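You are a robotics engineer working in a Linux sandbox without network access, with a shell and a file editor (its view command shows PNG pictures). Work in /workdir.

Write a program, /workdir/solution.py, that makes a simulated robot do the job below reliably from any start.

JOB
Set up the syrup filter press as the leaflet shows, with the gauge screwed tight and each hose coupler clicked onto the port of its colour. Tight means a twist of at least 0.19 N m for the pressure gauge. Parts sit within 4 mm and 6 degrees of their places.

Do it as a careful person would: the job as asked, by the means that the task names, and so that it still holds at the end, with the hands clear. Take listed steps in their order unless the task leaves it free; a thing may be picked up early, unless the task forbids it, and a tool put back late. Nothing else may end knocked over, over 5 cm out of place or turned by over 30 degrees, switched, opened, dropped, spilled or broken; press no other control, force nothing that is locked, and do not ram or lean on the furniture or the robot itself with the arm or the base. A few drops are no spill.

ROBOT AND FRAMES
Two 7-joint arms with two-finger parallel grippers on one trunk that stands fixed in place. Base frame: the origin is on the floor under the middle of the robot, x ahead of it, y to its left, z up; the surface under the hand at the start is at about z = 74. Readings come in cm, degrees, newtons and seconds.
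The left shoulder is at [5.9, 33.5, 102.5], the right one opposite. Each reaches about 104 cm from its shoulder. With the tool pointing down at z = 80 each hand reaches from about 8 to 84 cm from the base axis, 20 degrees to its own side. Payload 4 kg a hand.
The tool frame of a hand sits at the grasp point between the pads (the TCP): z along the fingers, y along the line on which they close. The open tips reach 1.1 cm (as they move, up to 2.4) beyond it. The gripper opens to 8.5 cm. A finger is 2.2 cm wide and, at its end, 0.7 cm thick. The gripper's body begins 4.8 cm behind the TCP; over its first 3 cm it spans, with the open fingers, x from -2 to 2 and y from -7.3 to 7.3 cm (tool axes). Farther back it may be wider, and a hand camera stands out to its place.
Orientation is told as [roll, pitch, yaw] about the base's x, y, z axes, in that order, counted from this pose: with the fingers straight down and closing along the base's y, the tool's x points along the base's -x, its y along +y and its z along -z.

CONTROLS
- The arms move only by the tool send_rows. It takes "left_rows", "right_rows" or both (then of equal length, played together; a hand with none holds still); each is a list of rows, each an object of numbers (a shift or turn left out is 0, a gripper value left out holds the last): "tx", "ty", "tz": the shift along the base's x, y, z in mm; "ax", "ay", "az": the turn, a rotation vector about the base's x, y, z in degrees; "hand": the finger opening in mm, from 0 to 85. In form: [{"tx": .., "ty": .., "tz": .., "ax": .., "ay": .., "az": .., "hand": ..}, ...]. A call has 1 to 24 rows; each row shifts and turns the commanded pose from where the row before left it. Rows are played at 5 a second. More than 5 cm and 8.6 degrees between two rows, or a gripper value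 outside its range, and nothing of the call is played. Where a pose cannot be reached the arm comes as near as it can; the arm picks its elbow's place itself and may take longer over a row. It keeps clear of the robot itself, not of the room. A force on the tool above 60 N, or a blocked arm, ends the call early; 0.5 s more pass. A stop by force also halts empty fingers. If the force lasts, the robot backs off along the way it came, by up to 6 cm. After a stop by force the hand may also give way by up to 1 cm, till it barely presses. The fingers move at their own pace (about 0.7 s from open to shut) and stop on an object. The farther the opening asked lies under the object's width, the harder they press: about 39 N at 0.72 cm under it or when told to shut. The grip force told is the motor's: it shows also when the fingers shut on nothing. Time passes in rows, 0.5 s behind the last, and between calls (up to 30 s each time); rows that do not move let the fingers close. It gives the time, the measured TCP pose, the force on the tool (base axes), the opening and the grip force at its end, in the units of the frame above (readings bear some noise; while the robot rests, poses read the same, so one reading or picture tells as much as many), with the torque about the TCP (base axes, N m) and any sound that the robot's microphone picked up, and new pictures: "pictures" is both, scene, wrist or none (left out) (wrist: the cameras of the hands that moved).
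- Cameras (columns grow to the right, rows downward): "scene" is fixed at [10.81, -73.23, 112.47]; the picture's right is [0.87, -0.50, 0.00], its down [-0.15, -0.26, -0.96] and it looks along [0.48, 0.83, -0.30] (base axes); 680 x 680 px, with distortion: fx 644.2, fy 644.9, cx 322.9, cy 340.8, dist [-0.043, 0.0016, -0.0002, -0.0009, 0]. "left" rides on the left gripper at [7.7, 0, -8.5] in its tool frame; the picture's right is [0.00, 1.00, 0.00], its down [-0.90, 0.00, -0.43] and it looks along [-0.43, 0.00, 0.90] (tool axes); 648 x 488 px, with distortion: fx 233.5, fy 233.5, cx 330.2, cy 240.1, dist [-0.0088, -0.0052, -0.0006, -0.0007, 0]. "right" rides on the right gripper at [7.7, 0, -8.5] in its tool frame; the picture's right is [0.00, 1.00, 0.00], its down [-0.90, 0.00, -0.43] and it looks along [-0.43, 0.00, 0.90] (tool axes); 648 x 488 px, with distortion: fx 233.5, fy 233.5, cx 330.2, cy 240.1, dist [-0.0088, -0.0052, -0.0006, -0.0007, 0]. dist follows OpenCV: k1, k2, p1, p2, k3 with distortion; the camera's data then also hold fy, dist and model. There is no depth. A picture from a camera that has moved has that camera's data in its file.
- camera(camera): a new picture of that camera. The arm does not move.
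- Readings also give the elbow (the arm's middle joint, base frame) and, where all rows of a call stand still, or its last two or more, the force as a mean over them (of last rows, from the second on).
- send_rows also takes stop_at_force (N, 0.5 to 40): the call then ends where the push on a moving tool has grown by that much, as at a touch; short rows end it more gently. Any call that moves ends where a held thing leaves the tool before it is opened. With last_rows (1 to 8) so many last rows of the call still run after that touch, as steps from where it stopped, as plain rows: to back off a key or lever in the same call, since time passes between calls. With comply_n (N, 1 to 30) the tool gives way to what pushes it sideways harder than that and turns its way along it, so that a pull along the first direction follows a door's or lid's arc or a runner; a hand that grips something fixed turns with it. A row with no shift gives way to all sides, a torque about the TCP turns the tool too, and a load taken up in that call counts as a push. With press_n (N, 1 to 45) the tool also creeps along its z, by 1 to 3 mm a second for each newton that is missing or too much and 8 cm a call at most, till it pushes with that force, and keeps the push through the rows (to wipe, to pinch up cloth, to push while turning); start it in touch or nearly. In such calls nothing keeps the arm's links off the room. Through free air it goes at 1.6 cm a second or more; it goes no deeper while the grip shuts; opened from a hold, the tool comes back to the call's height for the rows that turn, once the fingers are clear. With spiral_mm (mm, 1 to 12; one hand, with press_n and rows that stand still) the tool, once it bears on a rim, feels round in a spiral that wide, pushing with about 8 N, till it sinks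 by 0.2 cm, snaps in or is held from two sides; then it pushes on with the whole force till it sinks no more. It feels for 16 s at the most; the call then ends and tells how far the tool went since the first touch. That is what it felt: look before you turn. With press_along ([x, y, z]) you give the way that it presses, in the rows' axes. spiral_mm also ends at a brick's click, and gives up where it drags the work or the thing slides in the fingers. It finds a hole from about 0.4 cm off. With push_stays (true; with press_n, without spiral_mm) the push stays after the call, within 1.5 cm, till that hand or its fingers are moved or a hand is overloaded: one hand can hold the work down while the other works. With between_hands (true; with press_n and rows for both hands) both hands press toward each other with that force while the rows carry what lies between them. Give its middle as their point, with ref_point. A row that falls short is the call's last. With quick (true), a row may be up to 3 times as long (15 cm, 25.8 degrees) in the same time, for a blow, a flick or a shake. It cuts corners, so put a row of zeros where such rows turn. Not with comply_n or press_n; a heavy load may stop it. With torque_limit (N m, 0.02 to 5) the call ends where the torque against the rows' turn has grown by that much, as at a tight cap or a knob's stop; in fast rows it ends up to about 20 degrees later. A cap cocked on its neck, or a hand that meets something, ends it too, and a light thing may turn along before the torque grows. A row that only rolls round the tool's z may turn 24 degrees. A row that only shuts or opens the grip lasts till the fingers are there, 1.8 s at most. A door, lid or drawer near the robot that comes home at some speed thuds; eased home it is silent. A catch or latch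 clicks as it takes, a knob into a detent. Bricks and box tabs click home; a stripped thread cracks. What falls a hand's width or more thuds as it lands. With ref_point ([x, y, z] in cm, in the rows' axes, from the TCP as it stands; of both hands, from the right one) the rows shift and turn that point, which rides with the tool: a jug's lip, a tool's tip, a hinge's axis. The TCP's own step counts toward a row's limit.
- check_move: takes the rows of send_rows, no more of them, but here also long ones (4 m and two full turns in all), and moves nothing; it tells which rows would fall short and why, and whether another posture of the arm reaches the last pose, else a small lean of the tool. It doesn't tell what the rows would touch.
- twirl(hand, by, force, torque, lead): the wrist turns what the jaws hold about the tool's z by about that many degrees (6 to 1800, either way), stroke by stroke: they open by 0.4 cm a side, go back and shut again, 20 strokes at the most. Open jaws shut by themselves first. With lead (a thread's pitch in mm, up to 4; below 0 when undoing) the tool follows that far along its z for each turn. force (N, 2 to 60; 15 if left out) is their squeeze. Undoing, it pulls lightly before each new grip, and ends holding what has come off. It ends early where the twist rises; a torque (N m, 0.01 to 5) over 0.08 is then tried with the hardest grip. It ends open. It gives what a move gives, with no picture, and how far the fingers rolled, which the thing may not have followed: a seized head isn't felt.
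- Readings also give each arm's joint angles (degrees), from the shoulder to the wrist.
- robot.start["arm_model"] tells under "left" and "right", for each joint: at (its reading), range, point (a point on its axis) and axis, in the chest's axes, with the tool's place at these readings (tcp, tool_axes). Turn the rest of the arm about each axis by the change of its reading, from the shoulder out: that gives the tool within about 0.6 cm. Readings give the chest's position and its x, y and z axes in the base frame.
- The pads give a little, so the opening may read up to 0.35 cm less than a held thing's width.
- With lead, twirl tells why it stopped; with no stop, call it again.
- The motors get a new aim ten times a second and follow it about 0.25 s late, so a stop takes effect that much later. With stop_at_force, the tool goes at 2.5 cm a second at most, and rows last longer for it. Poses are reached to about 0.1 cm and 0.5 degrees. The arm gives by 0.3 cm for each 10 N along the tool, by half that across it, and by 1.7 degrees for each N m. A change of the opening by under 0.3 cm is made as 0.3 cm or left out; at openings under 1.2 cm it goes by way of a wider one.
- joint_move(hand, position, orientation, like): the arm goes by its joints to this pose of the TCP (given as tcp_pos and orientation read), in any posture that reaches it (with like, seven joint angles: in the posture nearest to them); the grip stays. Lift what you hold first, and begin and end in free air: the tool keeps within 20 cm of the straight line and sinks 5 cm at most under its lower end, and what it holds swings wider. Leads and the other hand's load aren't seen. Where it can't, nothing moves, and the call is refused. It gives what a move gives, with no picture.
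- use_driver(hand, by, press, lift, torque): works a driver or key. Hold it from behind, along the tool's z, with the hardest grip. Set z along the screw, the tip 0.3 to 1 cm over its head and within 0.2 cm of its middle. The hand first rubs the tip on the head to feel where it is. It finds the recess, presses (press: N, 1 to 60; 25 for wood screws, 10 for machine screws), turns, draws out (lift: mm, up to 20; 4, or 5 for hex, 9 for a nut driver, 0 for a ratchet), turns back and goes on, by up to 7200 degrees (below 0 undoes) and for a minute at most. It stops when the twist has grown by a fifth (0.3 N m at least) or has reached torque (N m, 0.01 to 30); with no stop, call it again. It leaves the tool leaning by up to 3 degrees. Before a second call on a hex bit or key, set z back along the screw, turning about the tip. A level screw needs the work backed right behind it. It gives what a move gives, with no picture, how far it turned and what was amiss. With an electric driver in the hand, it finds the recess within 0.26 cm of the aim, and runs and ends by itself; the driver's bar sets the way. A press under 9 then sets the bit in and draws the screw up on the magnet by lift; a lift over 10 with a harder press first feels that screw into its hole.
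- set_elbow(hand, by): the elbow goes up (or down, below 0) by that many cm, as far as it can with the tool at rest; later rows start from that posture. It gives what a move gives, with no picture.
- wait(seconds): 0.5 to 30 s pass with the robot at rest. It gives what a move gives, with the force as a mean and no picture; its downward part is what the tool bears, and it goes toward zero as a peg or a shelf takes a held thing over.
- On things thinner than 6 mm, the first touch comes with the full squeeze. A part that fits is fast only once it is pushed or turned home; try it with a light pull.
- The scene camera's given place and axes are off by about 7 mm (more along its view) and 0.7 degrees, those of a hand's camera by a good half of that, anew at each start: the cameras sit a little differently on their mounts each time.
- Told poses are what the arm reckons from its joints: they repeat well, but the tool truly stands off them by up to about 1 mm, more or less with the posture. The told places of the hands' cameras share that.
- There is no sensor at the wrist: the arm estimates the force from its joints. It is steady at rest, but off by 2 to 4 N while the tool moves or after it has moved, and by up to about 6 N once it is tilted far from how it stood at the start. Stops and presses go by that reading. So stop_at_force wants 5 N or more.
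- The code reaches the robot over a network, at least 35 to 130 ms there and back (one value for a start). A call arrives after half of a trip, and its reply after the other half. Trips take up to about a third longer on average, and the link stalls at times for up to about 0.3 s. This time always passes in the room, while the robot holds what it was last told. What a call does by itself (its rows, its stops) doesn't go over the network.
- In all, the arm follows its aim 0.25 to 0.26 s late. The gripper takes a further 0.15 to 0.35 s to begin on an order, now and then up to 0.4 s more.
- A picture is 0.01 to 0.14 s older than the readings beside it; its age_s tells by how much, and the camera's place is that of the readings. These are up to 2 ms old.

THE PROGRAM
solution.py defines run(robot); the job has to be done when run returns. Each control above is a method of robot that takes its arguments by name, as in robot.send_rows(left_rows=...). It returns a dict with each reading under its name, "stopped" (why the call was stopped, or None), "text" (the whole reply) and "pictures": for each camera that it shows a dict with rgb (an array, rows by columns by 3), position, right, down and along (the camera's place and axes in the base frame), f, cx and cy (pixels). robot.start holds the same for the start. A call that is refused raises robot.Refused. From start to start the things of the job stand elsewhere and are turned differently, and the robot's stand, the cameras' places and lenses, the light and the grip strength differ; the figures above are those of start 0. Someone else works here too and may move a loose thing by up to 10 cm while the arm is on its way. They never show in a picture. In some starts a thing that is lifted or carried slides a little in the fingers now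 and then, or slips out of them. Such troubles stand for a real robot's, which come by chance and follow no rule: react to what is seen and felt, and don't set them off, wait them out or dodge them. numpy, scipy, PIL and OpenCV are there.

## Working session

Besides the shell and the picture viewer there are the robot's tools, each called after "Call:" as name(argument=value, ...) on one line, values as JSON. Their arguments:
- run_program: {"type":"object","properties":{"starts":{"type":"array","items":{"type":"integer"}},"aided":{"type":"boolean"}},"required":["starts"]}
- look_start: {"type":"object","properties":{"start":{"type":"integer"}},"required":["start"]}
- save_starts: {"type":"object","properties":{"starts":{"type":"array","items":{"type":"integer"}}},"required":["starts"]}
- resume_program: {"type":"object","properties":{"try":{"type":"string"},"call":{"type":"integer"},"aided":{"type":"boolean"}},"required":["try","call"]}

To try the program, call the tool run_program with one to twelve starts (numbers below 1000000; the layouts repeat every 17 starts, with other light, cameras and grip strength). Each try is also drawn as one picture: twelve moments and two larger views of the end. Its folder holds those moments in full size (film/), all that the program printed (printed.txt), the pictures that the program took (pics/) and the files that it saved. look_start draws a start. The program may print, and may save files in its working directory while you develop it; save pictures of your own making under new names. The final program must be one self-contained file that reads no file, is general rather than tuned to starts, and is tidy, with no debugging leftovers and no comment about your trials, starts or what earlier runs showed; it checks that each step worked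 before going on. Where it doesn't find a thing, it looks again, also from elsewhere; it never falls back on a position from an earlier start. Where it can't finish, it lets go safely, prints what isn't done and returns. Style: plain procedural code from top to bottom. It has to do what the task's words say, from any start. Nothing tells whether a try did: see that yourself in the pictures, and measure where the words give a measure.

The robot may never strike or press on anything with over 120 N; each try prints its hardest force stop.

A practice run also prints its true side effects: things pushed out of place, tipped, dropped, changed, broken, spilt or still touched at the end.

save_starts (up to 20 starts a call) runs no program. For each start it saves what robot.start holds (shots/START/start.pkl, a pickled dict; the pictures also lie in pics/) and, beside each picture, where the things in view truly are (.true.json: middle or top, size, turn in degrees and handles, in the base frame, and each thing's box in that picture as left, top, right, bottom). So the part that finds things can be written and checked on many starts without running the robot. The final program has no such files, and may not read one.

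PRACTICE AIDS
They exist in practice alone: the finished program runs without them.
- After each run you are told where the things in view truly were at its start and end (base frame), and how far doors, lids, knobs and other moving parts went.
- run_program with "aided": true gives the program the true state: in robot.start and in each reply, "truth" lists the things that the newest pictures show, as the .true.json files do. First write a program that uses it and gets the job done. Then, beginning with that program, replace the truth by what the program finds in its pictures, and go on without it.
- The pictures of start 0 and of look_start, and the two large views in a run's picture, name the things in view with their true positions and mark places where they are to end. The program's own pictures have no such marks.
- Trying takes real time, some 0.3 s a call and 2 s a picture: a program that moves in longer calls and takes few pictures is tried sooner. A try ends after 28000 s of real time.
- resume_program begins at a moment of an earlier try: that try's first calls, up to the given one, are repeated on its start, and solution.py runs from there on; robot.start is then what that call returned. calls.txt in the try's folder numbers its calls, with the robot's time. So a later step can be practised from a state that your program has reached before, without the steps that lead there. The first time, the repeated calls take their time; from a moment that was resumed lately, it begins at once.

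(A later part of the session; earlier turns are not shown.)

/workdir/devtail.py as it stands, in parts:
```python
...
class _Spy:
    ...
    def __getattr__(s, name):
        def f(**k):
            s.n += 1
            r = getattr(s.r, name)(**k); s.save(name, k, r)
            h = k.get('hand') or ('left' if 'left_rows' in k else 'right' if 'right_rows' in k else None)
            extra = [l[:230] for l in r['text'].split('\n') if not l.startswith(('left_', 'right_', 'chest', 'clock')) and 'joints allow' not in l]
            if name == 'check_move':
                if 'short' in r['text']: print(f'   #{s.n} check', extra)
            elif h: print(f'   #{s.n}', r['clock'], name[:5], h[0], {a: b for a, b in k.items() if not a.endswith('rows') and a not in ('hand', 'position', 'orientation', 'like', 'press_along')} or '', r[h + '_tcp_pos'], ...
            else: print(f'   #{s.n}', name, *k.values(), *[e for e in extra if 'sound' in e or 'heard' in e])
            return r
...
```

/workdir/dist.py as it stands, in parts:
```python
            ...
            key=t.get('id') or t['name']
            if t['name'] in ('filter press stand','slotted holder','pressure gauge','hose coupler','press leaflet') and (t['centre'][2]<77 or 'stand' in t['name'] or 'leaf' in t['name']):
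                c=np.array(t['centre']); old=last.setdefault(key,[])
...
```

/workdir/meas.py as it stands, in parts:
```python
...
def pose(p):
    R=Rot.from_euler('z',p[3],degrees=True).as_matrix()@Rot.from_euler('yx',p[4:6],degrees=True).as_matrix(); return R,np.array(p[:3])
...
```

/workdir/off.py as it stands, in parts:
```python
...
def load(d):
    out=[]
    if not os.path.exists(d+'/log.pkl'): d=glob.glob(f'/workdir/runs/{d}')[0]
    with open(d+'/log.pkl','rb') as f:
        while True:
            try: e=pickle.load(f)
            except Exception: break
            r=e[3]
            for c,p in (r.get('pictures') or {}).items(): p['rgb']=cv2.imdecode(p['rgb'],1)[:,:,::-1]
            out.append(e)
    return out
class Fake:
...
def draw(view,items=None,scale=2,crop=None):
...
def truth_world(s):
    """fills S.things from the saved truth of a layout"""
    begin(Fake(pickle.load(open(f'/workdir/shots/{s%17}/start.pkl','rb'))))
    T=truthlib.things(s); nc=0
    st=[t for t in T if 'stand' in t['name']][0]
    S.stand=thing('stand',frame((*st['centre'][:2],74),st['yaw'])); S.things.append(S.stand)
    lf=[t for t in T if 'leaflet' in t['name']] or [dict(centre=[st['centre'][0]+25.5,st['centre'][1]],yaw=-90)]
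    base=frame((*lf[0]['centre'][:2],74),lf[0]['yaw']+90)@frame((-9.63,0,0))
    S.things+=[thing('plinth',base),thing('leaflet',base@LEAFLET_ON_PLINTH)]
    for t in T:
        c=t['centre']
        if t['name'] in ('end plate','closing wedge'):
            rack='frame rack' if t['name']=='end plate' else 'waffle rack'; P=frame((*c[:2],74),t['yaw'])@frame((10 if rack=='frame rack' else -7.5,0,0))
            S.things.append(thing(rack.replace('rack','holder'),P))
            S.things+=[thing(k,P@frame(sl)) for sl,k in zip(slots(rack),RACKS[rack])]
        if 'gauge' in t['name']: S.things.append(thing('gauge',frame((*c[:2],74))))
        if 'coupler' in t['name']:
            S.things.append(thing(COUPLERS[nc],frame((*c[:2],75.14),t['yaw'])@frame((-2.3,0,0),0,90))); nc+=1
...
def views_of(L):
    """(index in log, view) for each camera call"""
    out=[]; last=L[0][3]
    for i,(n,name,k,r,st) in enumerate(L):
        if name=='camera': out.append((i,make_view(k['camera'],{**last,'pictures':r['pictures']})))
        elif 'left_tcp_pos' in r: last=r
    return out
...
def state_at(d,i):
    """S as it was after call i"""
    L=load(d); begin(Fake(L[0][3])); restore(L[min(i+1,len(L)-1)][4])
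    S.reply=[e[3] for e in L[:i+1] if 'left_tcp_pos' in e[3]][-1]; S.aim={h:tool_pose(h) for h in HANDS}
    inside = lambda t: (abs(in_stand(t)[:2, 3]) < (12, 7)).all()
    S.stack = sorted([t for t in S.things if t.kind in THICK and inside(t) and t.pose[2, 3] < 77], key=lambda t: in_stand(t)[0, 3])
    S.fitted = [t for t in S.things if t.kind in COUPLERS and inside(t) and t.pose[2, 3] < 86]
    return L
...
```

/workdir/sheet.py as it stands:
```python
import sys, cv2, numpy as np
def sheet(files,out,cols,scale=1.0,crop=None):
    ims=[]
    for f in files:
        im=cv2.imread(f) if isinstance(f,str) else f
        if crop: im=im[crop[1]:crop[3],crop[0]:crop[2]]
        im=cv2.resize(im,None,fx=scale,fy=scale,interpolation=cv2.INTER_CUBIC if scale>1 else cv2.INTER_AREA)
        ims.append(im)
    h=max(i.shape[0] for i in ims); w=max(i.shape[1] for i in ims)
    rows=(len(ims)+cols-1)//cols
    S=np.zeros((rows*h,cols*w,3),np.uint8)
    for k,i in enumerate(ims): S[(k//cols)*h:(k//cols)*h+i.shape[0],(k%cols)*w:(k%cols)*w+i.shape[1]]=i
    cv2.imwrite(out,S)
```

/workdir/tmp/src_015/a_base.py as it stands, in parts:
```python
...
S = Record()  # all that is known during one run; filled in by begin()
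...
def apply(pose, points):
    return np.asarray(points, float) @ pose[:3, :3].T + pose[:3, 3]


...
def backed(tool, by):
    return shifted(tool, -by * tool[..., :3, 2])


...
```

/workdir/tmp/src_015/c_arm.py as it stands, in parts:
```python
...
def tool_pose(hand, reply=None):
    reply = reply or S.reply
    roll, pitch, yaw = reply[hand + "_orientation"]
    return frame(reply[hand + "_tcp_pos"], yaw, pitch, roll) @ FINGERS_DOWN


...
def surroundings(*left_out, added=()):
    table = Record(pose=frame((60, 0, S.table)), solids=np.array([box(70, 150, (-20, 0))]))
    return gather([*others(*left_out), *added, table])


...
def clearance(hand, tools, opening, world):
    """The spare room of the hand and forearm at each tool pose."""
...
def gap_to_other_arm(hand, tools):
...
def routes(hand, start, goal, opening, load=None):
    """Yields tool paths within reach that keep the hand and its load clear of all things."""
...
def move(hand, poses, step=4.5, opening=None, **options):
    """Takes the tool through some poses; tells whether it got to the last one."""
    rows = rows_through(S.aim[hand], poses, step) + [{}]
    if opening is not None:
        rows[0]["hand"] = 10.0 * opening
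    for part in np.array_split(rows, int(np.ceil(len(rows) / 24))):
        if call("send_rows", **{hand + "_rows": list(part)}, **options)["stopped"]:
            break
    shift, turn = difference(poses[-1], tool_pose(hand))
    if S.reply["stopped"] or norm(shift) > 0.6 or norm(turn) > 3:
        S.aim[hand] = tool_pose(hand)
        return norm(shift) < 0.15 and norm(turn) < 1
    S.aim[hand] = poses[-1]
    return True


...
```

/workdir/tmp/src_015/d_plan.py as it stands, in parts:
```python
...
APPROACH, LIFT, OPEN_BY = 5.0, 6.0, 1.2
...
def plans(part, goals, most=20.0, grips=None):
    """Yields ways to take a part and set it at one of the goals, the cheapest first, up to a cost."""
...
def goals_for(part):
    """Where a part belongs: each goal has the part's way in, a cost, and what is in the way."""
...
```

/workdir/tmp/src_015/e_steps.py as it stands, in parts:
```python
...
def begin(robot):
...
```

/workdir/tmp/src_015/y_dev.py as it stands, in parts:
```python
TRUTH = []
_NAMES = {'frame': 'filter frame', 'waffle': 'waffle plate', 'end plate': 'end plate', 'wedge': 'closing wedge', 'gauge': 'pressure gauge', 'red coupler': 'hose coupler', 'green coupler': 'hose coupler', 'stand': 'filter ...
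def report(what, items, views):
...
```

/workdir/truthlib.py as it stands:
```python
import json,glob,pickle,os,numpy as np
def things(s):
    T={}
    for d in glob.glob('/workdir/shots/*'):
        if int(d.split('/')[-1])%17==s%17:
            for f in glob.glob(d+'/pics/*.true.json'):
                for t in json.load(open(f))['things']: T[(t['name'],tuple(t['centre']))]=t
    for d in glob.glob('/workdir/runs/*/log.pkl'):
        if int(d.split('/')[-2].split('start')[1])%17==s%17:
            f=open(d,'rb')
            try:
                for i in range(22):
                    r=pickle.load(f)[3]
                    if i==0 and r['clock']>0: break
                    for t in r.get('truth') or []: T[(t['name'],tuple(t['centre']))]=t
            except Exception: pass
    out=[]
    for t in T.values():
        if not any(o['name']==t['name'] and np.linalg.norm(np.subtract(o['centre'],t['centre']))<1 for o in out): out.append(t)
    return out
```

```bash
cd /workdir && cat > tmp/a.py <<'E'
from off import *
L=state_at('016_start16',222); h='left'; p=[t for t in S.things if t.kind=='green coupler'][0]
plan=next(plans(p,goals_for(p))); goal=backed(p.pose@plan.tool,APPROACH); ends=np.array([tool_pose(h),goal])
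print(gap_to_other_arm(h,ends), clearance(h,ends,3.5,surroundings()), S.reply['right_elbow'])
r=next(routes(h,*ends,3.5)); print(clearance(h,r,3.5,surroundings())); print(gap_to_other_arm(h,r))
E
./py tmp/a.py; ./seg 016_start11 283 345
```

```text
[54.31  8.7 ] [3. 3.] [16.91, -26.0, 142.51]
[ 3.    3.    3.    3.    3.    3.    3.    3.    3.    3.    3.    3.    3.    3.    3.    3.    3.    1.8   0.49  0.1   1.55  3.    2.35  1.6   1.1   0.14 -1.08 -1.02 -0.1   1.73  2.22  3.    3.
  2.84  2.3   1.35  1.4   2.2   2.7   3.    3.    3.  ]
[54.31 52.72 51.23 49.84 48.57 47.41 46.34 45.36 44.47 43.65 42.91 42.24 41.61 41.03 40.47 39.93 39.38 38.74 37.79 36.8  35.76 34.48 33.08 31.66 30.22 28.78 27.33 25.84 24.29 22.81 21.32 19.88 18.52
 17.23 15.86 14.64 13.59 12.78 11.71 10.48  9.41  8.7 ]
 #283 589.6 r {'saf': 10} [25.84, 10.98, 76.82] [0.1, 10.1, 177.1] F [0.7, -1.1, -1.3] w 5.3
 #284 591.4 r [25.83, 10.98, 76.85] [0.1, 10.1, 177.1] F [0.7, -1.2, -1.1] w 4.15
 #285 593.2 r [25.8, 10.95, 82.95] [0.1, 10.1, 177.1] F [0.4, -1.1, -1.6] w 0.0 stopped in row 7: the held thing left the tool
AGAIN gauge
 #287 596.7 r [28.88, -13.81, 96.43] [-3.5, 3.5, 133.4] F [0.8, -0.1, 0.1] w 0.0
 #288 600.0 r [31.98, -38.48, 110.01] [0.1, -0.2, 89.9] F [1.8, -2.0, -0.3] w 0.0
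 #290 605.1 l [25.4, 10.02, 101.96] [0.2, 0.1, -120.0] F [-1.0, 1.4, 0.9] w 8.47
 #291 camera left
found gauge [27.72 12.89 75.53 -0. 0. -6. ] edge 0.62 col 1.0 err [ 0.22 0.49 -0.27] true yaw 106.0 tilt 55
 #293 608.4 l [25.91, 11.84, 85.95] [-0.2, 0.3, -150.0] F [-1.3, 1.2, 1.6] w 8.47
 #294 camera left
track gauge [27.81 12.78 75.53 -0. 0. -3. ] edge 0.44 col 1.0 err [ 0.31 0.38 -0.27] true yaw 106.0 tilt 55
PLAN gauge r4.2/10:0.7
 #296 614.7 l [31.99, 49.62, 110.09] [-0.2, -0.3, -60.2] F [-0.6, 1.4, 1.3] w 8.47
 #298 618.4 r [29.34, -11.78, 95.43] [-3.3, 4.2, 135.1] F [1.5, -1.2, -1.1] w 5.41
 #299 621.8 r [26.85, 12.84, 81.85] [-0.2, 10.0, 176.7] F [1.3, -0.2, -1.4] w 5.41
 #300 camera right
track gauge [27.79 12.61 75.53 -0. 0. -3. ] edge 0.37 col 1.0 err [ 0.29 0.21 -0.27] true yaw 106.0 tilt 55
 #301 625.1 r {'saf': 10} [27.72, 12.67, 76.89] [-0.2, 10.0, 177.2] F [1.3, -1.2, -0.6] w 5.41
 #302 627.1 r [27.73, 12.7, 76.93] [-0.3, 10.0, 177.2] F [1.1, -1.6, 0.1] w 4.35
 #303 629.1 r [27.76, 12.71, 82.94] [-0.3, 10.0, 177.2] F [0.0, -0.1, -1.5] w 4.35
 #305 633.2 r [42.0, 15.9, 106.01] [-0.3, 10.2, -156.5] F [-0.2, -1.1, -1.6] w 4.35
 #306 camera right
held scores 27.82 49.38 [-0.93 -0.06 -0.04] [ -0.07 -20.24 -0. ]
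held moved [-0.93 -0.06 -0.04] [ -0.07 -20.24 -0. ]
held gauge [ 41.71 15.75 104.4 -8.09 18.34 23.4 ] edge 0.35 col 1.0 err [-0.29 0.15 -0.5 ] true yaw 132.0 tilt 55
stand stand [ 40.65 5.4 87.5 0. 0. -97.29] edge 0.8 col 0.71 err [-0.05 -0.1 0. ] true yaw -97.0 tilt 0
 #308 635.3 r [41.7, 15.6, 106.22] [-0.3, 30.3, -157.0] F [-1.1, 0.6, -1.9] w 4.35
 #309 camera right
held scores 48.87 44.26 [-0.07 0. -0.01] [-0.03 -1.7 -0.02]
held moved [-0.02 -0.01 -0.01] [-0.03 -0.36 -0.01]
held gauge [ 41.93 15.68 104.59 -0.24 0.22 22.88] edge 0.37 col 1.0 err [-0.07 0.18 -0.51] true yaw 107.0 tilt 52
stand stand [ 40.62 5.42 87.5 0. 0. -97.41] edge 0.65 col 0.71 err [-0.08 -0.08 0. ] true yaw -97.0 tilt 0
 #310 638.7 r [42.05, 15.38, 106.19] [-0.7, 30.7, -73.5] F [0.3, 0.5, 1.5] w 4.35
 #311 643.2 r {'saf': 6} [42.1, 15.52, 103.62] [-0.3, 30.9, -73.4] F [0.4, 0.4, 5.5] w 4.35
 #312 648.0 r {'press_n': 6} [41.82, 15.71, 103.5] [-0.4, 30.8, 130.6] F [-0.2, -2.0, 4.0] w 4.35
 #313 649.0 r [41.82, 15.73, 103.5] [-0.3, 31.0, 130.6] F [0.6, -2.2, -1.1] w 4.35
 #314 651.8 r {'saf': 7} [41.84, 15.88, 104.24] [-0.4, 30.8, 130.6] F [-1.3, -1.3, -2.6] w 4.35
 #315 653.4 r [41.84, 15.91, 106.09] [-0.4, 30.8, 130.6] F [1.0, -0.8, -2.7] w 4.35
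 #317 656.6 r [41.77, 15.64, 106.12] [-0.4, 30.4, -172.2] F [0.6, -0.7, -0.6] w 4.35
 #318 camera right
held scores 38.18 58.17 [ 0.26 -0.03 -0.26] [-0.02 1.09 -0. ]
held moved [ 0.26 -0.03 -0.26] [-0.02 1.09 -0. ]
held gauge [ 42.07 15.69 104.85 0.06 -0.9 7.71] edge 0.39 col 1.0 err [ 0.07 0.29 -0.25] true yaw 91.0 tilt 54
stand stand [ 40.61 5.4 87.5 0. 0. -97.41] edge 0.73 col 0.71 err [-0.09 -0.1 0. ] true yaw -97.0 tilt 0
 #319 660.0 r [42.05, 15.34, 105.88] [-0.6, 29.9, -88.4] F [-0.1, -0.9, 0.6] w 4.35
 #320 664.5 r {'saf': 6} [42.1, 15.3, 103.5] [-0.6, 29.9, -88.5] F [-0.1, -0.7, 1.7] w 4.35 stopped in row 19: force
 #321 666.5 r {'press_n': 6} [41.11, 15.65, 103.11] [-1.0, 29.4, -129.8] F [-2.6, 1.4, 0.7] w 3.09 stopped in row 8: the held thing left the tool
 #322 669.3 r {'saf': 7} [41.34, 15.6, 103.89] [-0.9, 29.4, -129.8] F [-0.5, -1.0, -1.7] w 3.09
 #323 670.8 r [41.3, 15.55, 105.83] [-0.9, 29.4, -129.8] F [-1.2, -0.3, -1.2] w 3.09
 #325 672.5 r [41.97, 15.37, 105.79] [-0.2, 29.5, -127.5] F [-0.1, -0.3, -0.8] w 3.09
 #326 camera right
held scores 11.07 19.53 [-1.08 0.03 -0.1 ] [ 0.04 -0.34 -0.02]
held moved [-1.08 0.03 -0.1 ] [ 0.04 -0.34 -0.02]
held gauge [ 41.57 14.81 104.07 -0.4 0.04 52.35] edge 0.28 col 0.5 err [-0.53 -0.79 -1.43] true yaw 55.0 tilt 90
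stand stand [ 40.6 5.38 87.5 0. 0. -97.6 ] edge 0.42 col 0.71 err [-0.1 -0.12 0. ] true yaw -97.0 tilt 0
 #328 674.5 r [42.41, 16.09, 106.28] [-0.3, 30.0, -127.5] F [-0.6, -0.8, 0.8] w 3.09
 #329 camera right
held scores 11.83 23.97 [ 0.25 -0.01 -0.71] [-0.02 -4.58 -0. ]
held moved [ 0.25 -0.01 -0.71] [-0.02 -4.58 -0. ]
held gauge [ 42.01 15.53 105.29 -3.6 2.57 52.42] edge 0.29 col 0.64 err [-0.59 -0.77 -0.71] true yaw 55.0 tilt 90
stand stand [ 40.61 5.42 87.5 0. 0. -97.56] edge 0.5 col 0.71 err [-0.09 -0.08 0. ] true yaw -97.0 tilt 0
 #331 676.1 r [42.37, 16.2, 105.63] [-0.5, 34.3, -127.5] F [-0.9, -0.4, 0.8] w 3.09
 #332 camera right
held scores 28.56 27.34 [-0.52 0.04 1.12] [ 0.03 1.48 -0.03]
held moved [-0.02 0.01 0. ] [0.02 0.09 0. ]
held gauge [ 42.01 15.68 104.58 -0.01 0.05 52.54] edge 0.32 col 0.57 err [-0.49 -0.72 -0.82] true yaw 55.0 tilt 90
stand stand [ 40.6 5.34 87.5 0. 0. -97.59] edge 0.46 col 0.71 err [-0.1 -0.16 0. ] true yaw -97.0 tilt 0
 #333 679.5 r [41.44, 16.04, 105.51] [-0.4, 34.3, -43.3] F [0.0, -0.7, -0.3] w 3.09
 #334 684.0 r {'saf': 6} [41.5, 16.08, 103.22] [-0.3, 34.3, -43.4] F [0.4, -1.0, 2.4] w 3.09 stopped in row 19: force
 #335 689.1 r {'press_n': 6} [42.66, 15.15, 103.17] [-0.9, 34.5, 147.9] F [-0.3, -1.4, 4.4] w 3.09
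 #336 690.1 r [42.69, 15.12, 103.16] [-0.6, 34.7, 148.4] F [1.5, -1.9, 0.2] w 3.09
 #337 692.9 r {'saf': 7} [42.52, 15.23, 103.76] [-0.4, 34.5, 148.6] F [0.5, -0.2, -4.0] w 3.09
 #338 694.2 r [42.5, 15.26, 105.45] [-0.4, 34.5, 148.6] F [0.3, -1.1, -3.8] w 3.09
 #340 698.5 r [28.2, 12.16, 82.35] [-0.7, 34.5, 132.0] F [-1.4, 0.6, -3.7] w 3.09
 #341 camera right
held scores -11.85 24.69 [ 0.98 0.01 -0.04] [ -0.01 -17.41 -0.01]
held moved [ 0.98 0.01 -0.04] [ -0.01 -17.41 -0.01]
held gauge [ 28.59 11.67 81.82 12.84 11.51 -47.7 ] edge 0.24 col 0.75 err [ 0.19 -0.33 -0.28] true yaw -45.0 tilt 90
stand stand [ 40.57 5.37 87.5 0. 0. -97.33] edge 0.6 col 0.71 err [-0.13 -0.13 0. ] true yaw -97.0 tilt 0
AGAIN gauge
 #343 702.5 r [30.17, -14.24, 96.56] [-10.5, 13.2, 93.4] F [0.4, -0.9, -2.4] w 3.09
 #344 705.8 r [31.99, -38.61, 109.8] [-0.1, -0.1, 59.8] F [1.4, -0.5, -1.8] w 3.09
```

```bash
cd /workdir && ./seg 016_start7 226 308 150 | grep -v camera
```

```text
track red coupler [ 58.23 5.81 75.15 23.13 86.98 -14.89] edge 0.47 col 1.0 err [-0.07 0.01 0.05] true yaw 74.0 tilt 90
PLAN red coupler r2.3/100g:2.9
 #228 467.9 r [55.72, 4.58, 82.13] [-15.2, 9.6, 162.6] F [-1.8, -0.1, -0.8] w 3.52
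track red coupler [ 58.17 5.77 75.15 24.01 86.74 -15.47] edge 0.43 col 1.0 err [-0.13 -0.03 0.05] true yaw 74.0 tilt 90
 #230 471.0 r {'saf': 10} [56.78, 5.48, 77.22] [-15.1, 9.6, 162.1] F [-2.0, -0.3, -1.4] w 3.52
 #231 473.0 r [56.76, 5.5, 77.23] [-15.2, 9.6, 162.1] F [-2.2, -0.1, -1.5] w 2.29
 #232 474.9 r [56.79, 5.51, 83.23] [-15.2, 9.6, 162.1] F [0.7, -0.1, -0.7] w 2.29
 #234 478.8 r [62.21, -12.73, 86.16] [-0.1, -0.1, 140.1] F [-0.5, 1.6, -0.1] w 2.29
 #235 482.1 r [78.46, -29.15, 81.13] [-15.2, 9.9, 117.5] F [-1.3, -0.1, -1.5] w 2.29
held moved [-0. 0.09 0.02] [-0.07 0.33 -0.02]
held red coupler [ 79.59 -30. 79.03 77.52 44.49 -60.24] edge 0.48 col 1.0 err [-0.11 0.1 0.03] true yaw 31.0 tilt 90
stand stand [ 69.48 6.41 87.5 0. 0. -89.71] edge 0.0 col 0.71 err [-0.02 -0.09 -0. ] true yaw -90.0 tilt 0
 #237 485.2 r {'saf': 8} [78.49, -29.05, 77.35] [-15.4, 9.3, 118.0] F [-0.3, 0.1, -0.9] w 2.29
 #238 486.8 r [78.49, -29.05, 77.35] [-15.4, 9.3, 118.0] F [-0.3, 0.2, -0.9] w 3.32
 #239 488.5 r [77.0, -28.92, 82.12] [-15.4, 9.2, 118.0] F [0.4, -0.4, -0.4] w 3.32
AGAIN red coupler
 #241 491.5 r [72.76, -27.0, 101.2] [-12.9, 7.5, 119.2] F [-0.5, -0.5, -1.6] w 8.47
found red coupler [ 79.62 -29.82 75.15 76.12 48.01 -57.76] edge 0.41 col 1.0 err [-0.08 -0.02 0.05] true yaw 33.0 tilt 90
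 #244 494.6 r [76.26, -26.61, 84.45] [-7.7, 13.0, 119.2] F [-0.4, -0.1, -0.4] w 8.47
track red coupler [ 79.58 -29.79 75.15 75.88 48.39 -57.48] edge 0.47 col 1.0 err [-0.12 0.01 0.05] true yaw 33.0 tilt 90
PLAN red coupler r2.3/90:1.4
 #247 497.1 r [77.56, -30.07, 81.87] [-15.0, 0.1, 122.8] F [-0.5, -0.8, -1.3] w 3.43
track red coupler [ 79.58 -29.83 75.15 75.87 48.41 -57.46] edge 0.49 col 1.0 err [-0.12 -0.03 0.05] true yaw 33.0 tilt 90
 #249 500.2 r {'saf': 10} [78.72, -29.37, 77.12] [-15.0, 0.1, 122.8] F [0.6, -0.6, -0.7] w 3.43
 #250 501.8 r [78.72, -29.36, 77.11] [-15.0, 0.1, 122.3] F [0.9, -0.3, 0.6] w 2.29
 #251 503.7 r [78.67, -29.37, 83.22] [-15.0, 0.2, 122.3] F [1.7, -0.1, -1.3] w 2.29
 #253 505.7 r [78.72, -29.44, 95.73] [-15.1, 0.2, 122.2] F [0.6, 0.6, 0.8] w 0.0 heard: thud stopped in row 7: the held thing left the tool
AGAIN red coupler
 #255 508.5 r [73.3, -29.64, 101.34] [-15.2, -0.1, 119.9] F [-1.3, 0.8, -1.5] w 8.47
found red coupler [ 77.96 -17.56 75.15 50.22 -74.68 -146.08] edge 0.43 col 1.0 err [-0.04 -0.06 0.05] true yaw -56.0 tilt 91
 #258 512.0 r [75.02, -16.93, 84.82] [-15.1, -0.1, 119.9] F [-1.2, -0.9, -0.6] w 8.47
track red coupler [ 77.89 -17.52 75.15 49.75 -75. -146.44] edge 0.51 col 1.0 err [-0.11 -0.02 0.05] true yaw -56.0 tilt 91
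PLAN red coupler r2.3/-70:1.2
 #261 516.7 r [76.61, -18.35, 81.56] [0.3, 20.1, -146.4] F [-0.7, 1.5, -1.3] w 3.52
track red coupler [ 77.92 -17.52 75.15 48.28 -75.95 -147.56] edge 0.58 col 1.0 err [-0.08 -0.02 0.05] true yaw -56.0 tilt 91
 #263 519.8 r {'saf': 10} [78.03, -17.46, 76.89] [0.4, 20.1, -147.2] F [-0.6, -0.7, -0.3] w 3.52
 #264 521.4 r [78.06, -17.47, 76.94] [-0.1, 19.9, -147.4] F [-1.2, 0.8, 1.1] w 2.29
 #265 523.3 r [78.07, -17.46, 82.94] [-0.1, 19.9, -147.4] F [0.7, 0.0, -0.9] w 2.29
 #267 527.4 r [71.71, -3.34, 96.05] [37.4, 1.2, -92.8] F [0.6, 1.2, -2.7] w 0.0 stopped in row 16: the held thing left the tool
AGAIN red coupler
 #269 530.6 r [68.24, -5.36, 101.1] [7.8, 13.0, -119.0] F [-0.1, 1.3, -0.4] w 8.51
found red coupler [ 63.55 -12.86 75.15 -89.96 -2.57 91.64] edge 0.35 col 1.0 err [-0.05 0.04 0.05] true yaw -1.0 tilt 91
 #272 533.7 r [62.57, -14.96, 85.13] [-0.1, 0.0, -119.9] F [-1.8, -0.5, -0.9] w 8.51
track red coupler [ 63.59 -12.92 75.15 -90. -0.56 90.35] edge 0.46 col 1.0 err [-0.01 -0.02 0.05] true yaw -1.0 tilt 91
PLAN red coupler r2.3/-80:1.3
 #275 538.3 r [63.26, -13.55, 83.26] [0.0, -0.1, 158.5] F [-1.2, 0.5, -2.6] w 3.48
 #276 541.5 r [63.74, -12.49, 81.68] [-0.1, 10.1, 89.9] F [0.7, -0.9, -1.7] w 3.48
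track red coupler [ 63.52 -12.85 75.15 -90. -0.33 90.21] edge 0.49 col 0.92 err [-0.08 0.05 0.05] true yaw -1.0 tilt 91
 #278 544.6 r {'saf': 10} [63.56, -13.34, 76.7] [0.0, 10.1, 90.4] F [-1.3, -0.5, -0.5] w 3.48
 #279 546.1 r [63.56, -13.34, 76.72] [0.0, 10.1, 90.4] F [-1.4, -0.4, -0.4] w 2.29
 #280 548.1 r [63.48, -13.36, 82.79] [-0.1, 10.0, 90.4] F [-1.4, 0.5, 0.2] w 0.0 stopped in row 7: the held thing left the tool
AGAIN red coupler
 #282 551.7 r [63.49, -14.14, 101.98] [0.1, 0.2, 90.3] F [-0.3, 0.2, -0.5] w 8.51
found red coupler [ 58.8 -13.39 75.15 -89.79 6.2 86.05] edge 0.42 col 1.0 err [-0. 0.01 0.05] true yaw -2.0 tilt 90
 #285 555.2 r [58.82, -11.72, 85.11] [0.0, -0.1, 89.7] F [-2.9, 0.2, -0.9] w 8.51
track red coupler [ 58.68 -13.39 75.15 -89.96 2.55 88.38] edge 0.53 col 1.0 err [-0.12 0.01 0.05] true yaw -2.0 tilt 90
PLAN red coupler r2.3/70:1.1
 #288 560.4 r [55.63, -11.77, 83.17] [0.1, 0.2, -174.2] F [-0.1, -1.2, -0.3] w 3.48
 #289 564.1 r [58.85, -11.74, 81.44] [0.0, -19.8, -91.6] F [0.4, 0.2, -0.1] w 3.48
track red coupler [ 58.76 -13.44 75.15 -89.99 1.63 88.96] edge 0.42 col 0.86 err [-0.04 -0.04 0.05] true yaw -2.0 tilt 90
 #291 567.0 r {'saf': 10} [58.78, -13.57, 76.82] [-0.3, -20.2, -91.1] F [-1.0, 0.4, -0.4] w 3.48
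 #292 568.7 r [58.78, -13.57, 76.83] [-0.3, -20.2, -91.1] F [-1.2, 0.6, -0.5] w 2.24
 #293 570.7 r [58.86, -13.51, 82.89] [-0.2, -20.2, -91.1] F [-0.4, 1.5, -1.3] w 2.24
 #295 576.2 r [62.71, 17.12, 90.76] [-0.7, 69.5, 165.0] F [1.6, 1.1, -0.4] w 2.29
held moved [ 0.06 0.07 -0. ] [-0. -0.81 0.1 ]
held red coupler [ 64.38 16.64 90.94 0.44 1.03 -14.66] edge 0.41 col 0.57 err [-0.12 0.04 -0.16] true yaw -40.0 tilt 2
stand stand [ 69.32 6.46 87.5 0. 0. -89.66] edge 0.62 col 1.0 err [-0.18 -0.04 -0. ] true yaw -90.0 tilt 0
 #297 581.2 r {'saf': 6} [62.47, 17.22, 87.5] [-0.3, 70.7, 165.3] F [1.3, 1.5, 3.2] w 2.29 stopped in row 22: force
 #298 583.4 r {'press_n': 20} [62.54, 17.26, 87.41] [-2.5, 72.0, 162.9] F [-4.2, -3.2, 19.8] w 2.29
 #299 584.3 r [62.54, 17.25, 87.44] [-2.1, 71.5, 163.5] F [-3.1, -1.9, 9.0] w 2.29
 #300 586.5 r {'press_n': 28} [62.53, 17.27, 87.38] [-3.2, 72.6, 161.9] F [-7.1, -5.9, 27.5] w 2.29
 #301 587.4 r [62.55, 17.26, 87.43] [-1.8, 71.7, 163.5] F [-2.1, -1.4, 12.7] w 2.29
 #302 589.4 r [62.51, 17.26, 87.44] [-1.7, 71.8, 163.5] F [0.8, 0.7, -0.8] w 3.52
 #303 591.1 r [62.51, 17.2, 89.17] [-0.7, 71.1, 165.0] F [0.9, 1.5, -0.4] w 3.52
 #304 592.9 r [62.51, 17.21, 89.16] [-0.7, 71.1, 165.0] F [0.9, 1.5, -0.4] w 2.29
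 #305 594.5 r [62.51, 17.21, 89.17] [-0.7, 71.1, 165.0] F [0.7, 1.3, -0.5] w 3.23
 #306 596.2 r [57.85, 18.35, 90.74] [-0.6, 71.0, 165.1] F [1.0, 0.2, -1.1] w 3.23
stand stand [ 69.33 6.47 87.5 0. 0. -89.72] edge 0.64 col 1.0 err [-0.17 -0.03 -0. ] true yaw -90.0 tilt 0
placed red coupler [-10.32 -5.14 11.44 -0.22 -0.12 0. ] edge 0.57 col 1.0 err [-0.15 -0.03 -0.07] true yaw -41.0 tilt 0
AGAIN red coupler
Not done: red coupler
```

```bash
cd /workdir && ./seg 016_start29 162 222 160 | grep -v camera; ./pr 016_start29 "PLAN" | tr '\n' ';'
```

```text
 #162 364.3 l [68.29, -6.14, 102.06] [0.3, 29.3, 93.0] F [-0.6, -0.7, 0.0] w 3.01
 #164 366.0 l [68.28, -6.15, 102.06] [0.3, 29.3, 93.0] F [-0.6, -0.6, -0.5] w 3.01
held moved [-0.05 -0.05 0. ] [ 0.24 -0.13 -0.05]
held frame [ 68.3 -6.51 95.54 0.33 -0.01 -86.77] edge 0.52 col 0.74 err [0.1 0.09 0.64] true yaw -87.0 tilt 0
stand stand [ 67.94 0.55 87.5 0. 0. -87.22] edge 0.68 col 0.71 err [ 0.04 0.05 -0. ] true yaw -87.0 tilt 0
 #166 369.9 l {'saf': 8} [68.28, -6.12, 95.06] [0.4, 29.7, 92.5] F [0.5, -1.6, -0.5] w 3.01
 #167 373.3 l {'saf': 8} [68.33, -6.11, 88.96] [0.1, 29.8, 92.3] F [-0.7, 0.4, 4.9] w 3.01
 #168 378.7 l [68.24, -6.13, 102.12] [0.5, 29.7, 92.6] F [0.4, -0.6, -0.1] w 3.01
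 #170 380.4 l [68.24, -6.14, 102.13] [0.4, 29.7, 92.6] F [0.7, -0.5, -0.1] w 3.01
held moved [ 0. -0.06 0.05] [ 0.22 -0.02 0.04]
held frame [ 68.29 -6.57 95.57 -0.05 -0.15 -87.15] edge 0.53 col 0.72 err [0.09 0.03 0.57] true yaw -88.0 tilt 1
stand stand [ 67.95 0.52 87.5 0. 0. -87.27] edge 0.66 col 0.71 err [ 0.05 0.02 -0. ] true yaw -87.0 tilt 0
 #172 384.2 l {'saf': 8} [68.26, -6.16, 95.13] [0.4, 29.7, 92.5] F [0.1, -0.6, -0.8] w 3.01
 #173 387.7 l {'saf': 8} [68.25, -6.16, 88.97] [0.3, 29.7, 92.4] F [-1.5, -0.4, 3.6] w 3.01
 #174 393.1 l [68.25, -6.1, 102.13] [0.4, 29.7, 92.6] F [-0.1, -0.4, -0.8] w 3.01
 #176 398.0 l [59.49, 19.54, 107.97] [0.7, 29.8, 103.7] F [-0.1, 0.4, -1.8] w 3.01
 #177 402.4 l [68.96, 40.75, 93.15] [0.7, 29.7, 112.5] F [-1.1, -0.7, 0.4] w 3.01
held moved [-0.05 -0.14 0.07] [0.28 0.13 0.2 ]
held frame [ 69.22 40.41 86.51 -0.09 -0.28 -67.43] edge 0.68 col 0.71 err [0.12 0.11 0.51] true yaw -68.0 tilt 1
stand stand [ 67.87 0.64 87.5 0. 0. -87.04] edge 0.68 col 0.71 err [-0.03 0.14 -0. ] true yaw -87.0 tilt 0
 #179 406.5 l {'saf': 8} [69.01, 40.65, 87.75] [0.4, 29.8, 112.8] F [-0.9, -0.5, 7.1] w 3.01
 #180 408.5 l [69.02, 40.64, 87.75] [0.4, 29.8, 112.8] F [-0.4, -0.4, 0.6] w 4.0
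 #181 410.5 l [68.06, 42.9, 91.65] [0.8, 29.4, 113.0] F [-1.2, -0.3, -1.2] w 4.0
AGAIN frame
 #183 412.4 l [67.64, 44.75, 99.97] [-7.9, 12.8, 89.1] F [-0.5, -0.4, 0.5] w 8.51
 #186 413.8 l [66.78, 45.73, 101.07] [-7.5, 13.1, 89.3] F [0.2, -0.7, -0.1] w 8.51
 #189 416.6 l [72.76, 39.0, 101.47] [-13.1, -7.2, 120.6] F [-0.5, -1.1, -0.7] w 8.51
track frame [ 69.29 39.95 81.11 -0.08 -0.56 -67.12] edge 0.52 col 0.89 err [ 0.09 -0.15 0.51] true yaw -67.0 tilt 0
PLAN frame l3.0/30g:2.3
 #192 419.2 l [68.13, 42.65, 91.88] [-0.5, 30.1, 112.6] F [0.4, -0.8, -0.5] w 4.16
track frame [ 69.32 40.3 81.11 -0.08 -0.56 -67.08] edge 0.6 col 0.74 err [0.12 0.2 0.51] true yaw -67.0 tilt 0
 #194 422.2 l {'saf': 10} [69.13, 40.64, 87.56] [-0.5, 30.0, 112.5] F [0.0, -0.7, 0.1] w 4.16
 #195 423.8 l [69.13, 40.64, 87.57] [-0.5, 30.0, 112.6] F [0.6, -0.9, 0.0] w 3.01
 #196 425.8 l [69.07, 40.67, 93.6] [-0.5, 30.1, 112.6] F [-0.8, -0.6, -1.3] w 3.01
 #198 430.9 l [59.05, 17.35, 108.02] [-0.4, 29.7, 102.6] F [-0.3, -0.3, -0.3] w 3.01
 #199 435.3 l [68.18, -5.91, 102.02] [0.2, 29.8, 93.0] F [0.4, -0.3, 0.0] w 3.01
held moved [0.02 0.01 0.03] [ 0.07 -0.22 -0.18]
held frame [ 68.17 -6.33 95.54 0.13 0.15 -86.84] edge 0.49 col 0.77 err [0.07 0.07 0.84] true yaw -87.0 tilt 0
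stand stand [ 67.9 0.56 87.5 0. 0. -87.11] edge 0.7 col 0.71 err [ 0. 0.06 -0. ] true yaw -87.0 tilt 0
 #201 439.1 l {'saf': 8} [68.27, -6.11, 94.97] [0.1, 29.7, 92.5] F [0.1, -0.8, -1.2] w 3.01
 #202 442.6 l {'saf': 8} [68.29, -6.13, 89.09] [-0.2, 29.9, 92.4] F [0.2, -0.4, 4.8] w 3.01
 #203 447.9 l [68.17, -6.09, 102.01] [0.2, 29.8, 92.6] F [0.2, 0.0, -0.4] w 3.01
 #205 449.6 l [68.18, -6.08, 102.06] [0.2, 29.8, 92.6] F [0.1, 0.0, -0.4] w 3.01
held moved [-0.04 -0.01 0.02] [ 0.03 -0.25 0.03]
held frame [ 68.18 -6.5 95.55 0.38 0.12 -87.26] edge 0.51 col 0.71 err [ 0.08 -0. 0.75] true yaw -88.0 tilt 0
stand stand [ 67.94 0.53 87.5 0. 0. -87.18] edge 0.67 col 0.71 err [ 0.04 0.03 -0. ] true yaw -87.0 tilt 0
 #207 453.5 l {'saf': 8} [68.31, -6.12, 95.03] [-0.1, 30.4, 92.4] F [-0.3, -1.2, -0.9] w 3.01
 #208 456.9 l {'saf': 8} [68.33, -6.09, 89.07] [-0.2, 30.5, 92.3] F [1.0, -0.3, 4.3] w 3.01
 #209 462.3 l [68.31, -6.02, 102.05] [-0.2, 30.4, 92.4] F [-0.1, -1.1, -1.5] w 3.01
 #211 464.0 l [68.32, -6.04, 102.07] [-0.2, 30.4, 92.4] F [0.4, -1.4, -1.5] w 3.01
held moved [-0.02 0.02 -0.01] [-0.12 0.09 0.01]
held frame [ 68.35 -6.5 95.56 -0.3 -0.16 -87.32] edge 0.55 col 0.71 err [0.05 0.1 0.76] true yaw -88.0 tilt 0
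stand stand [ 67.95 0.55 87.5 0. 0. -87.3 ] edge 0.69 col 0.71 err [ 0.05 0.05 -0. ] true yaw -87.0 tilt 0
 #213 467.8 l {'saf': 8} [68.26, -6.15, 95.08] [0.0, 30.0, 92.5] F [-0.1, -0.4, -0.7] w 3.01
 #214 471.3 l {'saf': 8} [68.3, -6.14, 89.08] [-0.2, 30.1, 92.3] F [-0.4, -0.2, 5.6] w 3.01
 #215 476.6 l [68.23, -6.1, 102.17] [0.0, 30.0, 92.5] F [-0.3, -1.1, -0.4] w 3.01
 #217 481.8 l [59.47, 19.49, 108.04] [-0.4, 30.1, 103.3] F [-0.3, -1.3, -0.5] w 3.01
 #218 486.2 l [69.12, 40.75, 93.66] [-0.7, 30.2, 112.5] F [-1.1, -0.1, -1.9] w 3.01
held moved [0.01 0. 0.03] [-0.07 0. 0.07]
held frame [ 69.36 40.35 87.13 0.11 -0.55 -67.07] edge 0.61 col 0.81 err [-0.04 0.05 1.13] true yaw -67.0 tilt 1
stand stand [ 67.86 0.66 87.5 0. 0. -87.01] edge 0.69 col 0.71 err [-0.04 0.16 -0. ] true yaw -87.0 tilt 0
 #220 490.4 l {'saf': 8} [69.15, 40.7, 88.27] [-0.4, 30.1, 112.6] F [-1.3, -0.2, 0.3] w 3.01 stopped in row 17: force
 #221 492.0 l [69.15, 40.71, 88.27] [-0.4, 30.1, 112.6] F [-1.0, 0.0, 0.5] w 4.0
 #222 494.0 l [68.17, 43.03, 92.64] [-0.4, 30.1, 112.6] F [0.3, 0.1, 0.6] w 4.0
AGAIN frame
PLAN frame l2.0/30:0.9;PLAN waffle r1.2/20:1.3;PLAN frame l2.0/20g:2.1;PLAN frame r3.0/50:0.7;PLAN waffle r3.0/50:1.7;PLAN frame l3.0/30g:2.3;PLAN frame r3.0/50:0.7;PLAN waffle r3.0/70:1.2;PLAN frame l3.0/30g:2.3;PLAN frame l3.0/30g:2.3;PLAN frame l3.0/30g:2.3;PLAN frame l3.0/30g:2.3;PLAN frame l3.0/30g:2.3;PLAN frame l3.0/30g:2.3;
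```

```bash
cd /workdir && cat > tmp/a.py <<'E'
from off import *
L=load('016_start11')
for t in L[294][3]['truth']: 
    if 'gauge' in t['name'] or 'end' in t['name']: print(t)
print(L[287-1][3]['text'])
begin(Fake(L[0][3])); V=dict(views_of(L)); print(list(V))
ims=[draw(V[i],[],scale=1) for i in (5,291,294,300)]
L=load('016_start7'); begin(Fake(L[0][3])); V=dict(views_of(L))
ims+=[draw(V[i],[],scale=1) for i in (5,270)]
sheet(ims,'tmp/s.png',3)
E
./py tmp/a.py
```

```text
{'name': 'end plate', 'centre': [39.9, -1.3, 82.5], 'size': [1.6, 14.4, 13.0], 'yaw': -98.0, 'tilt': 0, 'foot_top_z': [76.0, 89.0]}
{'name': 'pressure gauge', 'centre': [27.5, 12.4, 75.8], 'size': [4.2, 4.2, 3.1], 'yaw': 106.0, 'tilt': 55, 'foot_top_z': [72.7, 78.9]}
every row is in reachTraceback (most recent call last):
  File "/workdir/tmp/a.py", line 6, in <module>
    begin(Fake(L[0][3])); V=dict(views_of(L)); print(list(V))
                                 ~~~~~~~~^^^
  File "/workdir/off.py", line 60, in views_of
    if name=='camera': out.append((i,make_view(k['camera'],{**last,'pictures':r['pictures']})))
                                     ~~~~~~~~~^^^^^^^^^^^^^^^^^^^^^^^^^^^^^^^^^^^^^^^^^^^^^^^
  File "/workdir/tmp/_all.py", line 294, in make_view
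    opening = reply[hand + "_grip_width"]
              ~~~~~^^^^^^^^^^^^^^^^^^^^^^
KeyError: 'scene_grip_width'
```

View /workdir/tmp/s.png

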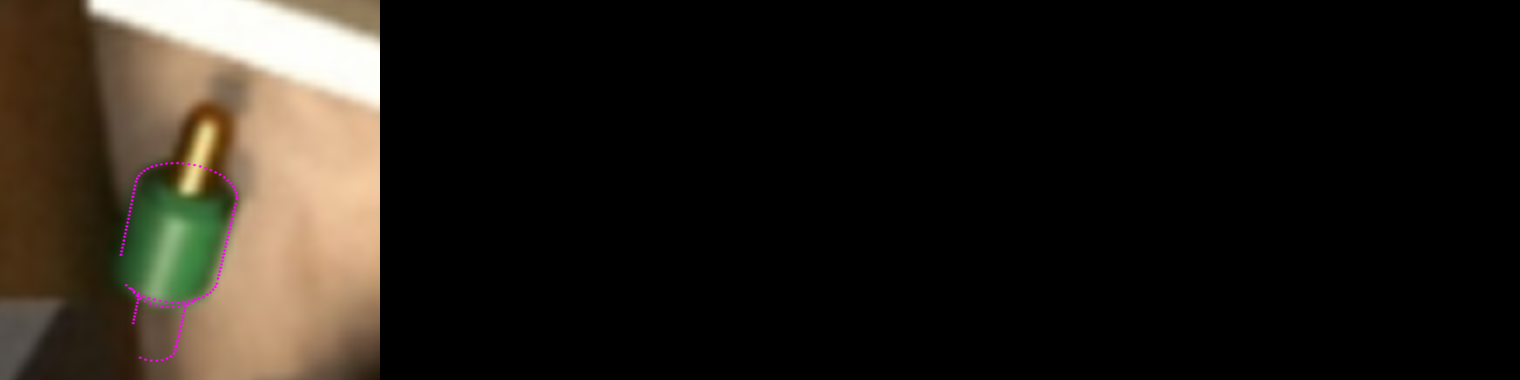

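```bash
cd /workdir && sed -i "s/if name=='camera': out.append/if name=='camera' and k['camera']!='scene': out.append/" off.py && ./py tmp/a.py | tail -1 | cut -c1-200
```

```text
[5, 6, 11, 16, 19, 26, 31, 34, 40, 45, 48, 55, 61, 68, 74, 80, 85, 92, 98, 104, 110, 116, 122, 129, 135, 139, 146, 152, 158, 164, 170, 173, 176, 182, 188, 197, 200, 206, 213, 221, 226, 229, 232, 238, 
```

View /workdir/tmp/s.png

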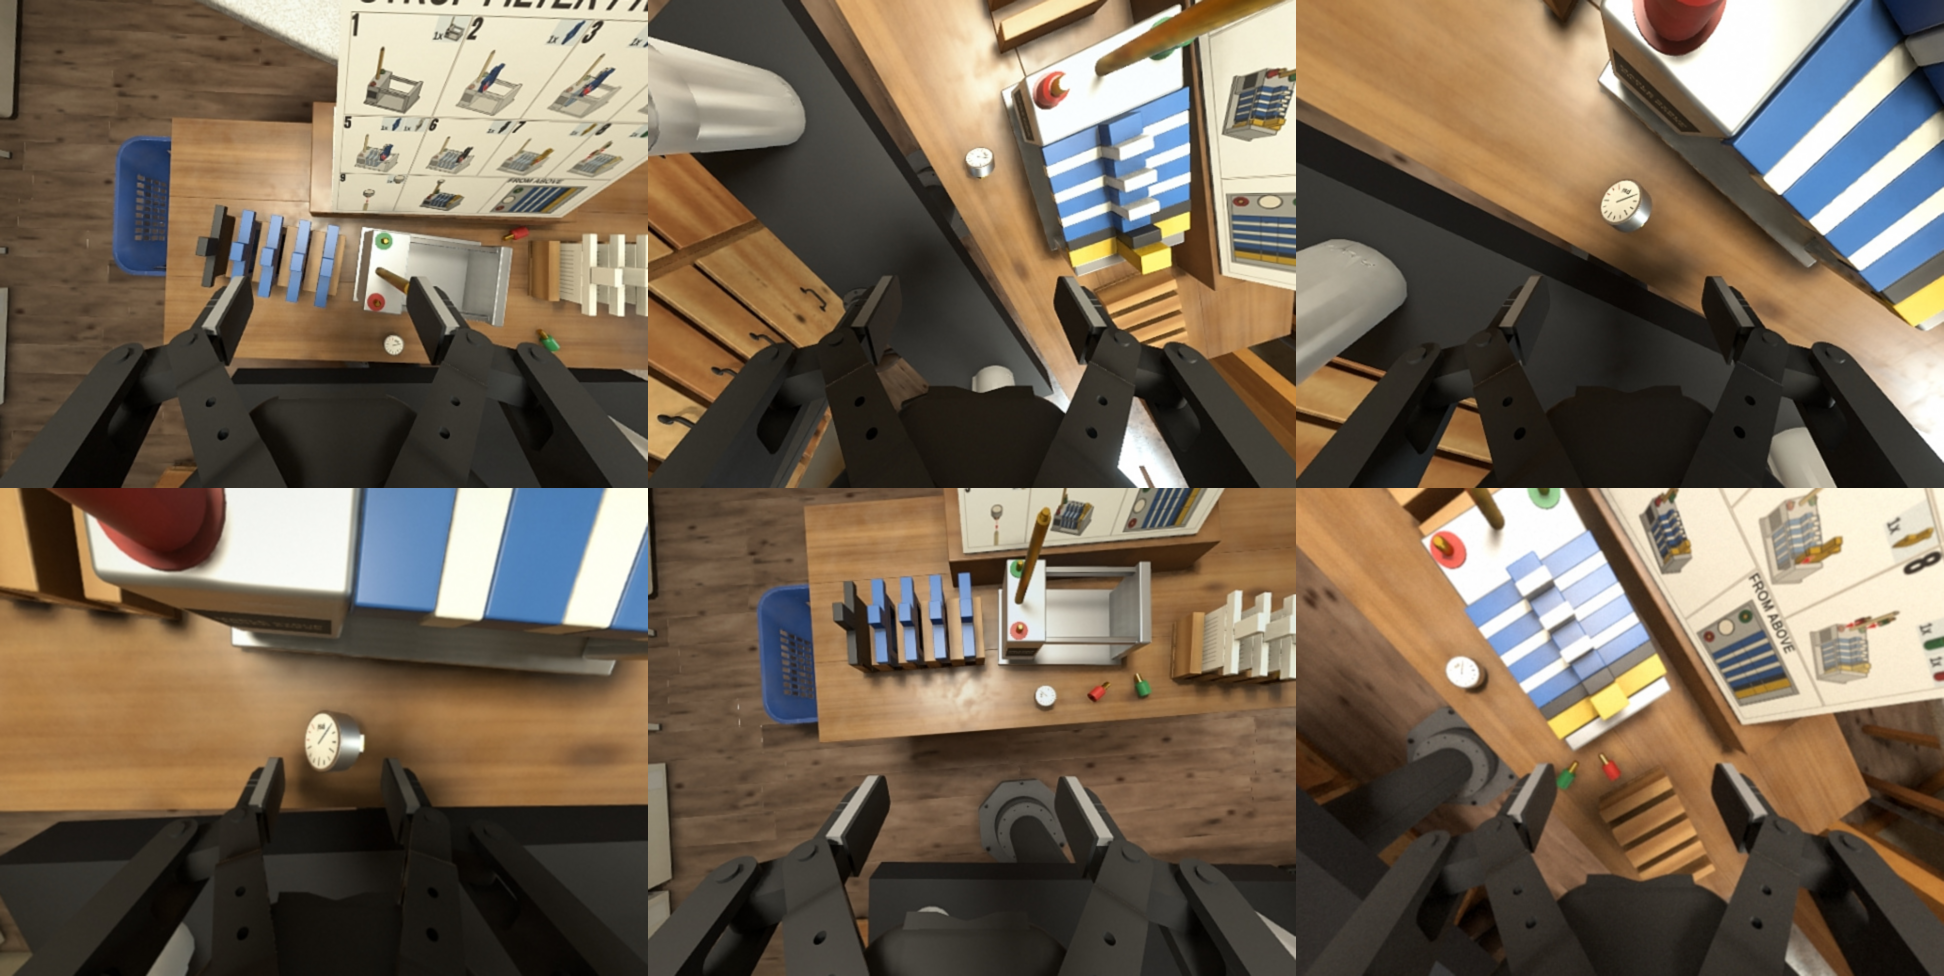

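```bash
cd /workdir && cat > slides.py <<'E'
"""for every pick: how the part really moved in the fingers, and when it slipped out"""
import sys
from off import *
def entries(d):
    f=open(d+'/log.pkl','rb')
    while True:
        try: yield pickle.load(f)
        except Exception: return
for d in [x for a in sys.argv[1:] for x in sorted(glob.glob('/workdir/runs/'+a))]:
    out=[]; truth=[]; held=None
    for n,name,k,r,st in entries(d):
        if 'left_tcp_pos' in r: rr=r
        if r.get('pictures') and r.get('truth'): truth=r['truth']
        h='left' if 'left_rows' in k else 'right' if 'right_rows' in k else None
        if name=='send_rows' and k[h+'_rows'][0].get('hand')==0 and r[h+'_grip_width']>0.6 and 'press_n' not in k:
            T=tool_pose(h,r); c=[t for t in truth if t['name'] in ('filter frame','waffle plate','end plate','closing wedge','pressure gauge','hose coupler')]
            t=min(c,key=lambda t:norm((apply(T,(0,0,1.5))-t['centre'])*[1,1,.3]))
            if T[2,3]<99: held=[h,t['name'],apply(inv(T),t['centre']),r['clock']]; out.append(' '+t['name'].split()[0][0].replace('p','G').replace('h','C').replace('c','W'))
        elif name=='send_rows' and held and 'left the tool' in str(r['stopped']):
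            out.append('[OUT #%d %.1fs]'%(n,r['clock']-held[3])); held=None
        elif name=='send_rows' and held and h==held[0] and 'hand' in k[h+'_rows'][0]: held=None
        elif name=='camera' and held:
            T=tool_pose(held[0],rr); c=[apply(inv(T),t['centre']) for t in truth if t['name']==held[1]]
            if c:
                c=min(c,key=lambda c:norm(c-held[2]))
                if norm((c-held[2])[[0,2]])>0.27: out.append('(#%d x%.1f z%.1f)'%(n,*(c-held[2])[[0,2]]))
                held[2]=c
    print(d.split('/')[-1],''.join(out))
E
./py slides.py '014*' '016*'
```

```text
014_start1  f w f w f w f e W C C G
014_start12  f w f f w f f w
014_start2  f w f w(#85 x-0.0 z0.7) w f w f e(#168 x0.1 z0.5) W C C G
014_start3  f w f w f w f e W C(#206 x-0.5 z0.1) C C(#306 x-0.4 z0.0) C C C(#442 x-0.4 z0.0)
014_start5  f w f(#62 x-0.0 z1.2) w f w(#121 x-0.0 z0.3) f(#139 x0.1 z0.4)(#145 x0.1 z0.7) e W W W W W W
014_start9  f w f w f w f e W C C G
016_start10  f w f w f w f e W C C C G
016_start11  f w f w f w f e W C C C[OUT #235 1.5s] C C G[OUT #285 1.8s] G[OUT #321 39.4s]
016_start13  f(#25 x0.0 z0.4) w(#43 x-0.1 z0.5) f[OUT #57 1.9s]
016_start14  f w f w(#80 x-0.1 z0.5) f(#100 x0.0 z0.7) w f f e W C C C G(#299 x-0.3 z0.4)
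016_start15  f w f w f w(#124 x0.1 z0.8) f[OUT #139 1.3s]
016_start16  f w f w f w f e W C C C C
016_start22  f w(#44 x-0.1 z0.3) f(#62 x-0.0 z0.7) w f w[OUT #114 1.5s]
016_start29  f w f f w f f w f(#159 x-0.3 z0.7) f(#200 x-0.2 z0.3)(#219 x-0.2 z0.3) f f f f
016_start4  f w f f w w f w w f e e W C C G G
016_start6  f w f w f w f e W C C C C C G
016_start7  f(#28 x-0.3 z0.1) w f f w f f w f(#155 x-0.2 z0.5) f e W C C[OUT #253 3.9s] C[OUT #267 6.0s] C[OUT #280 2.0s] C C
016_start8  f w f w f w f e W C C C C G
```

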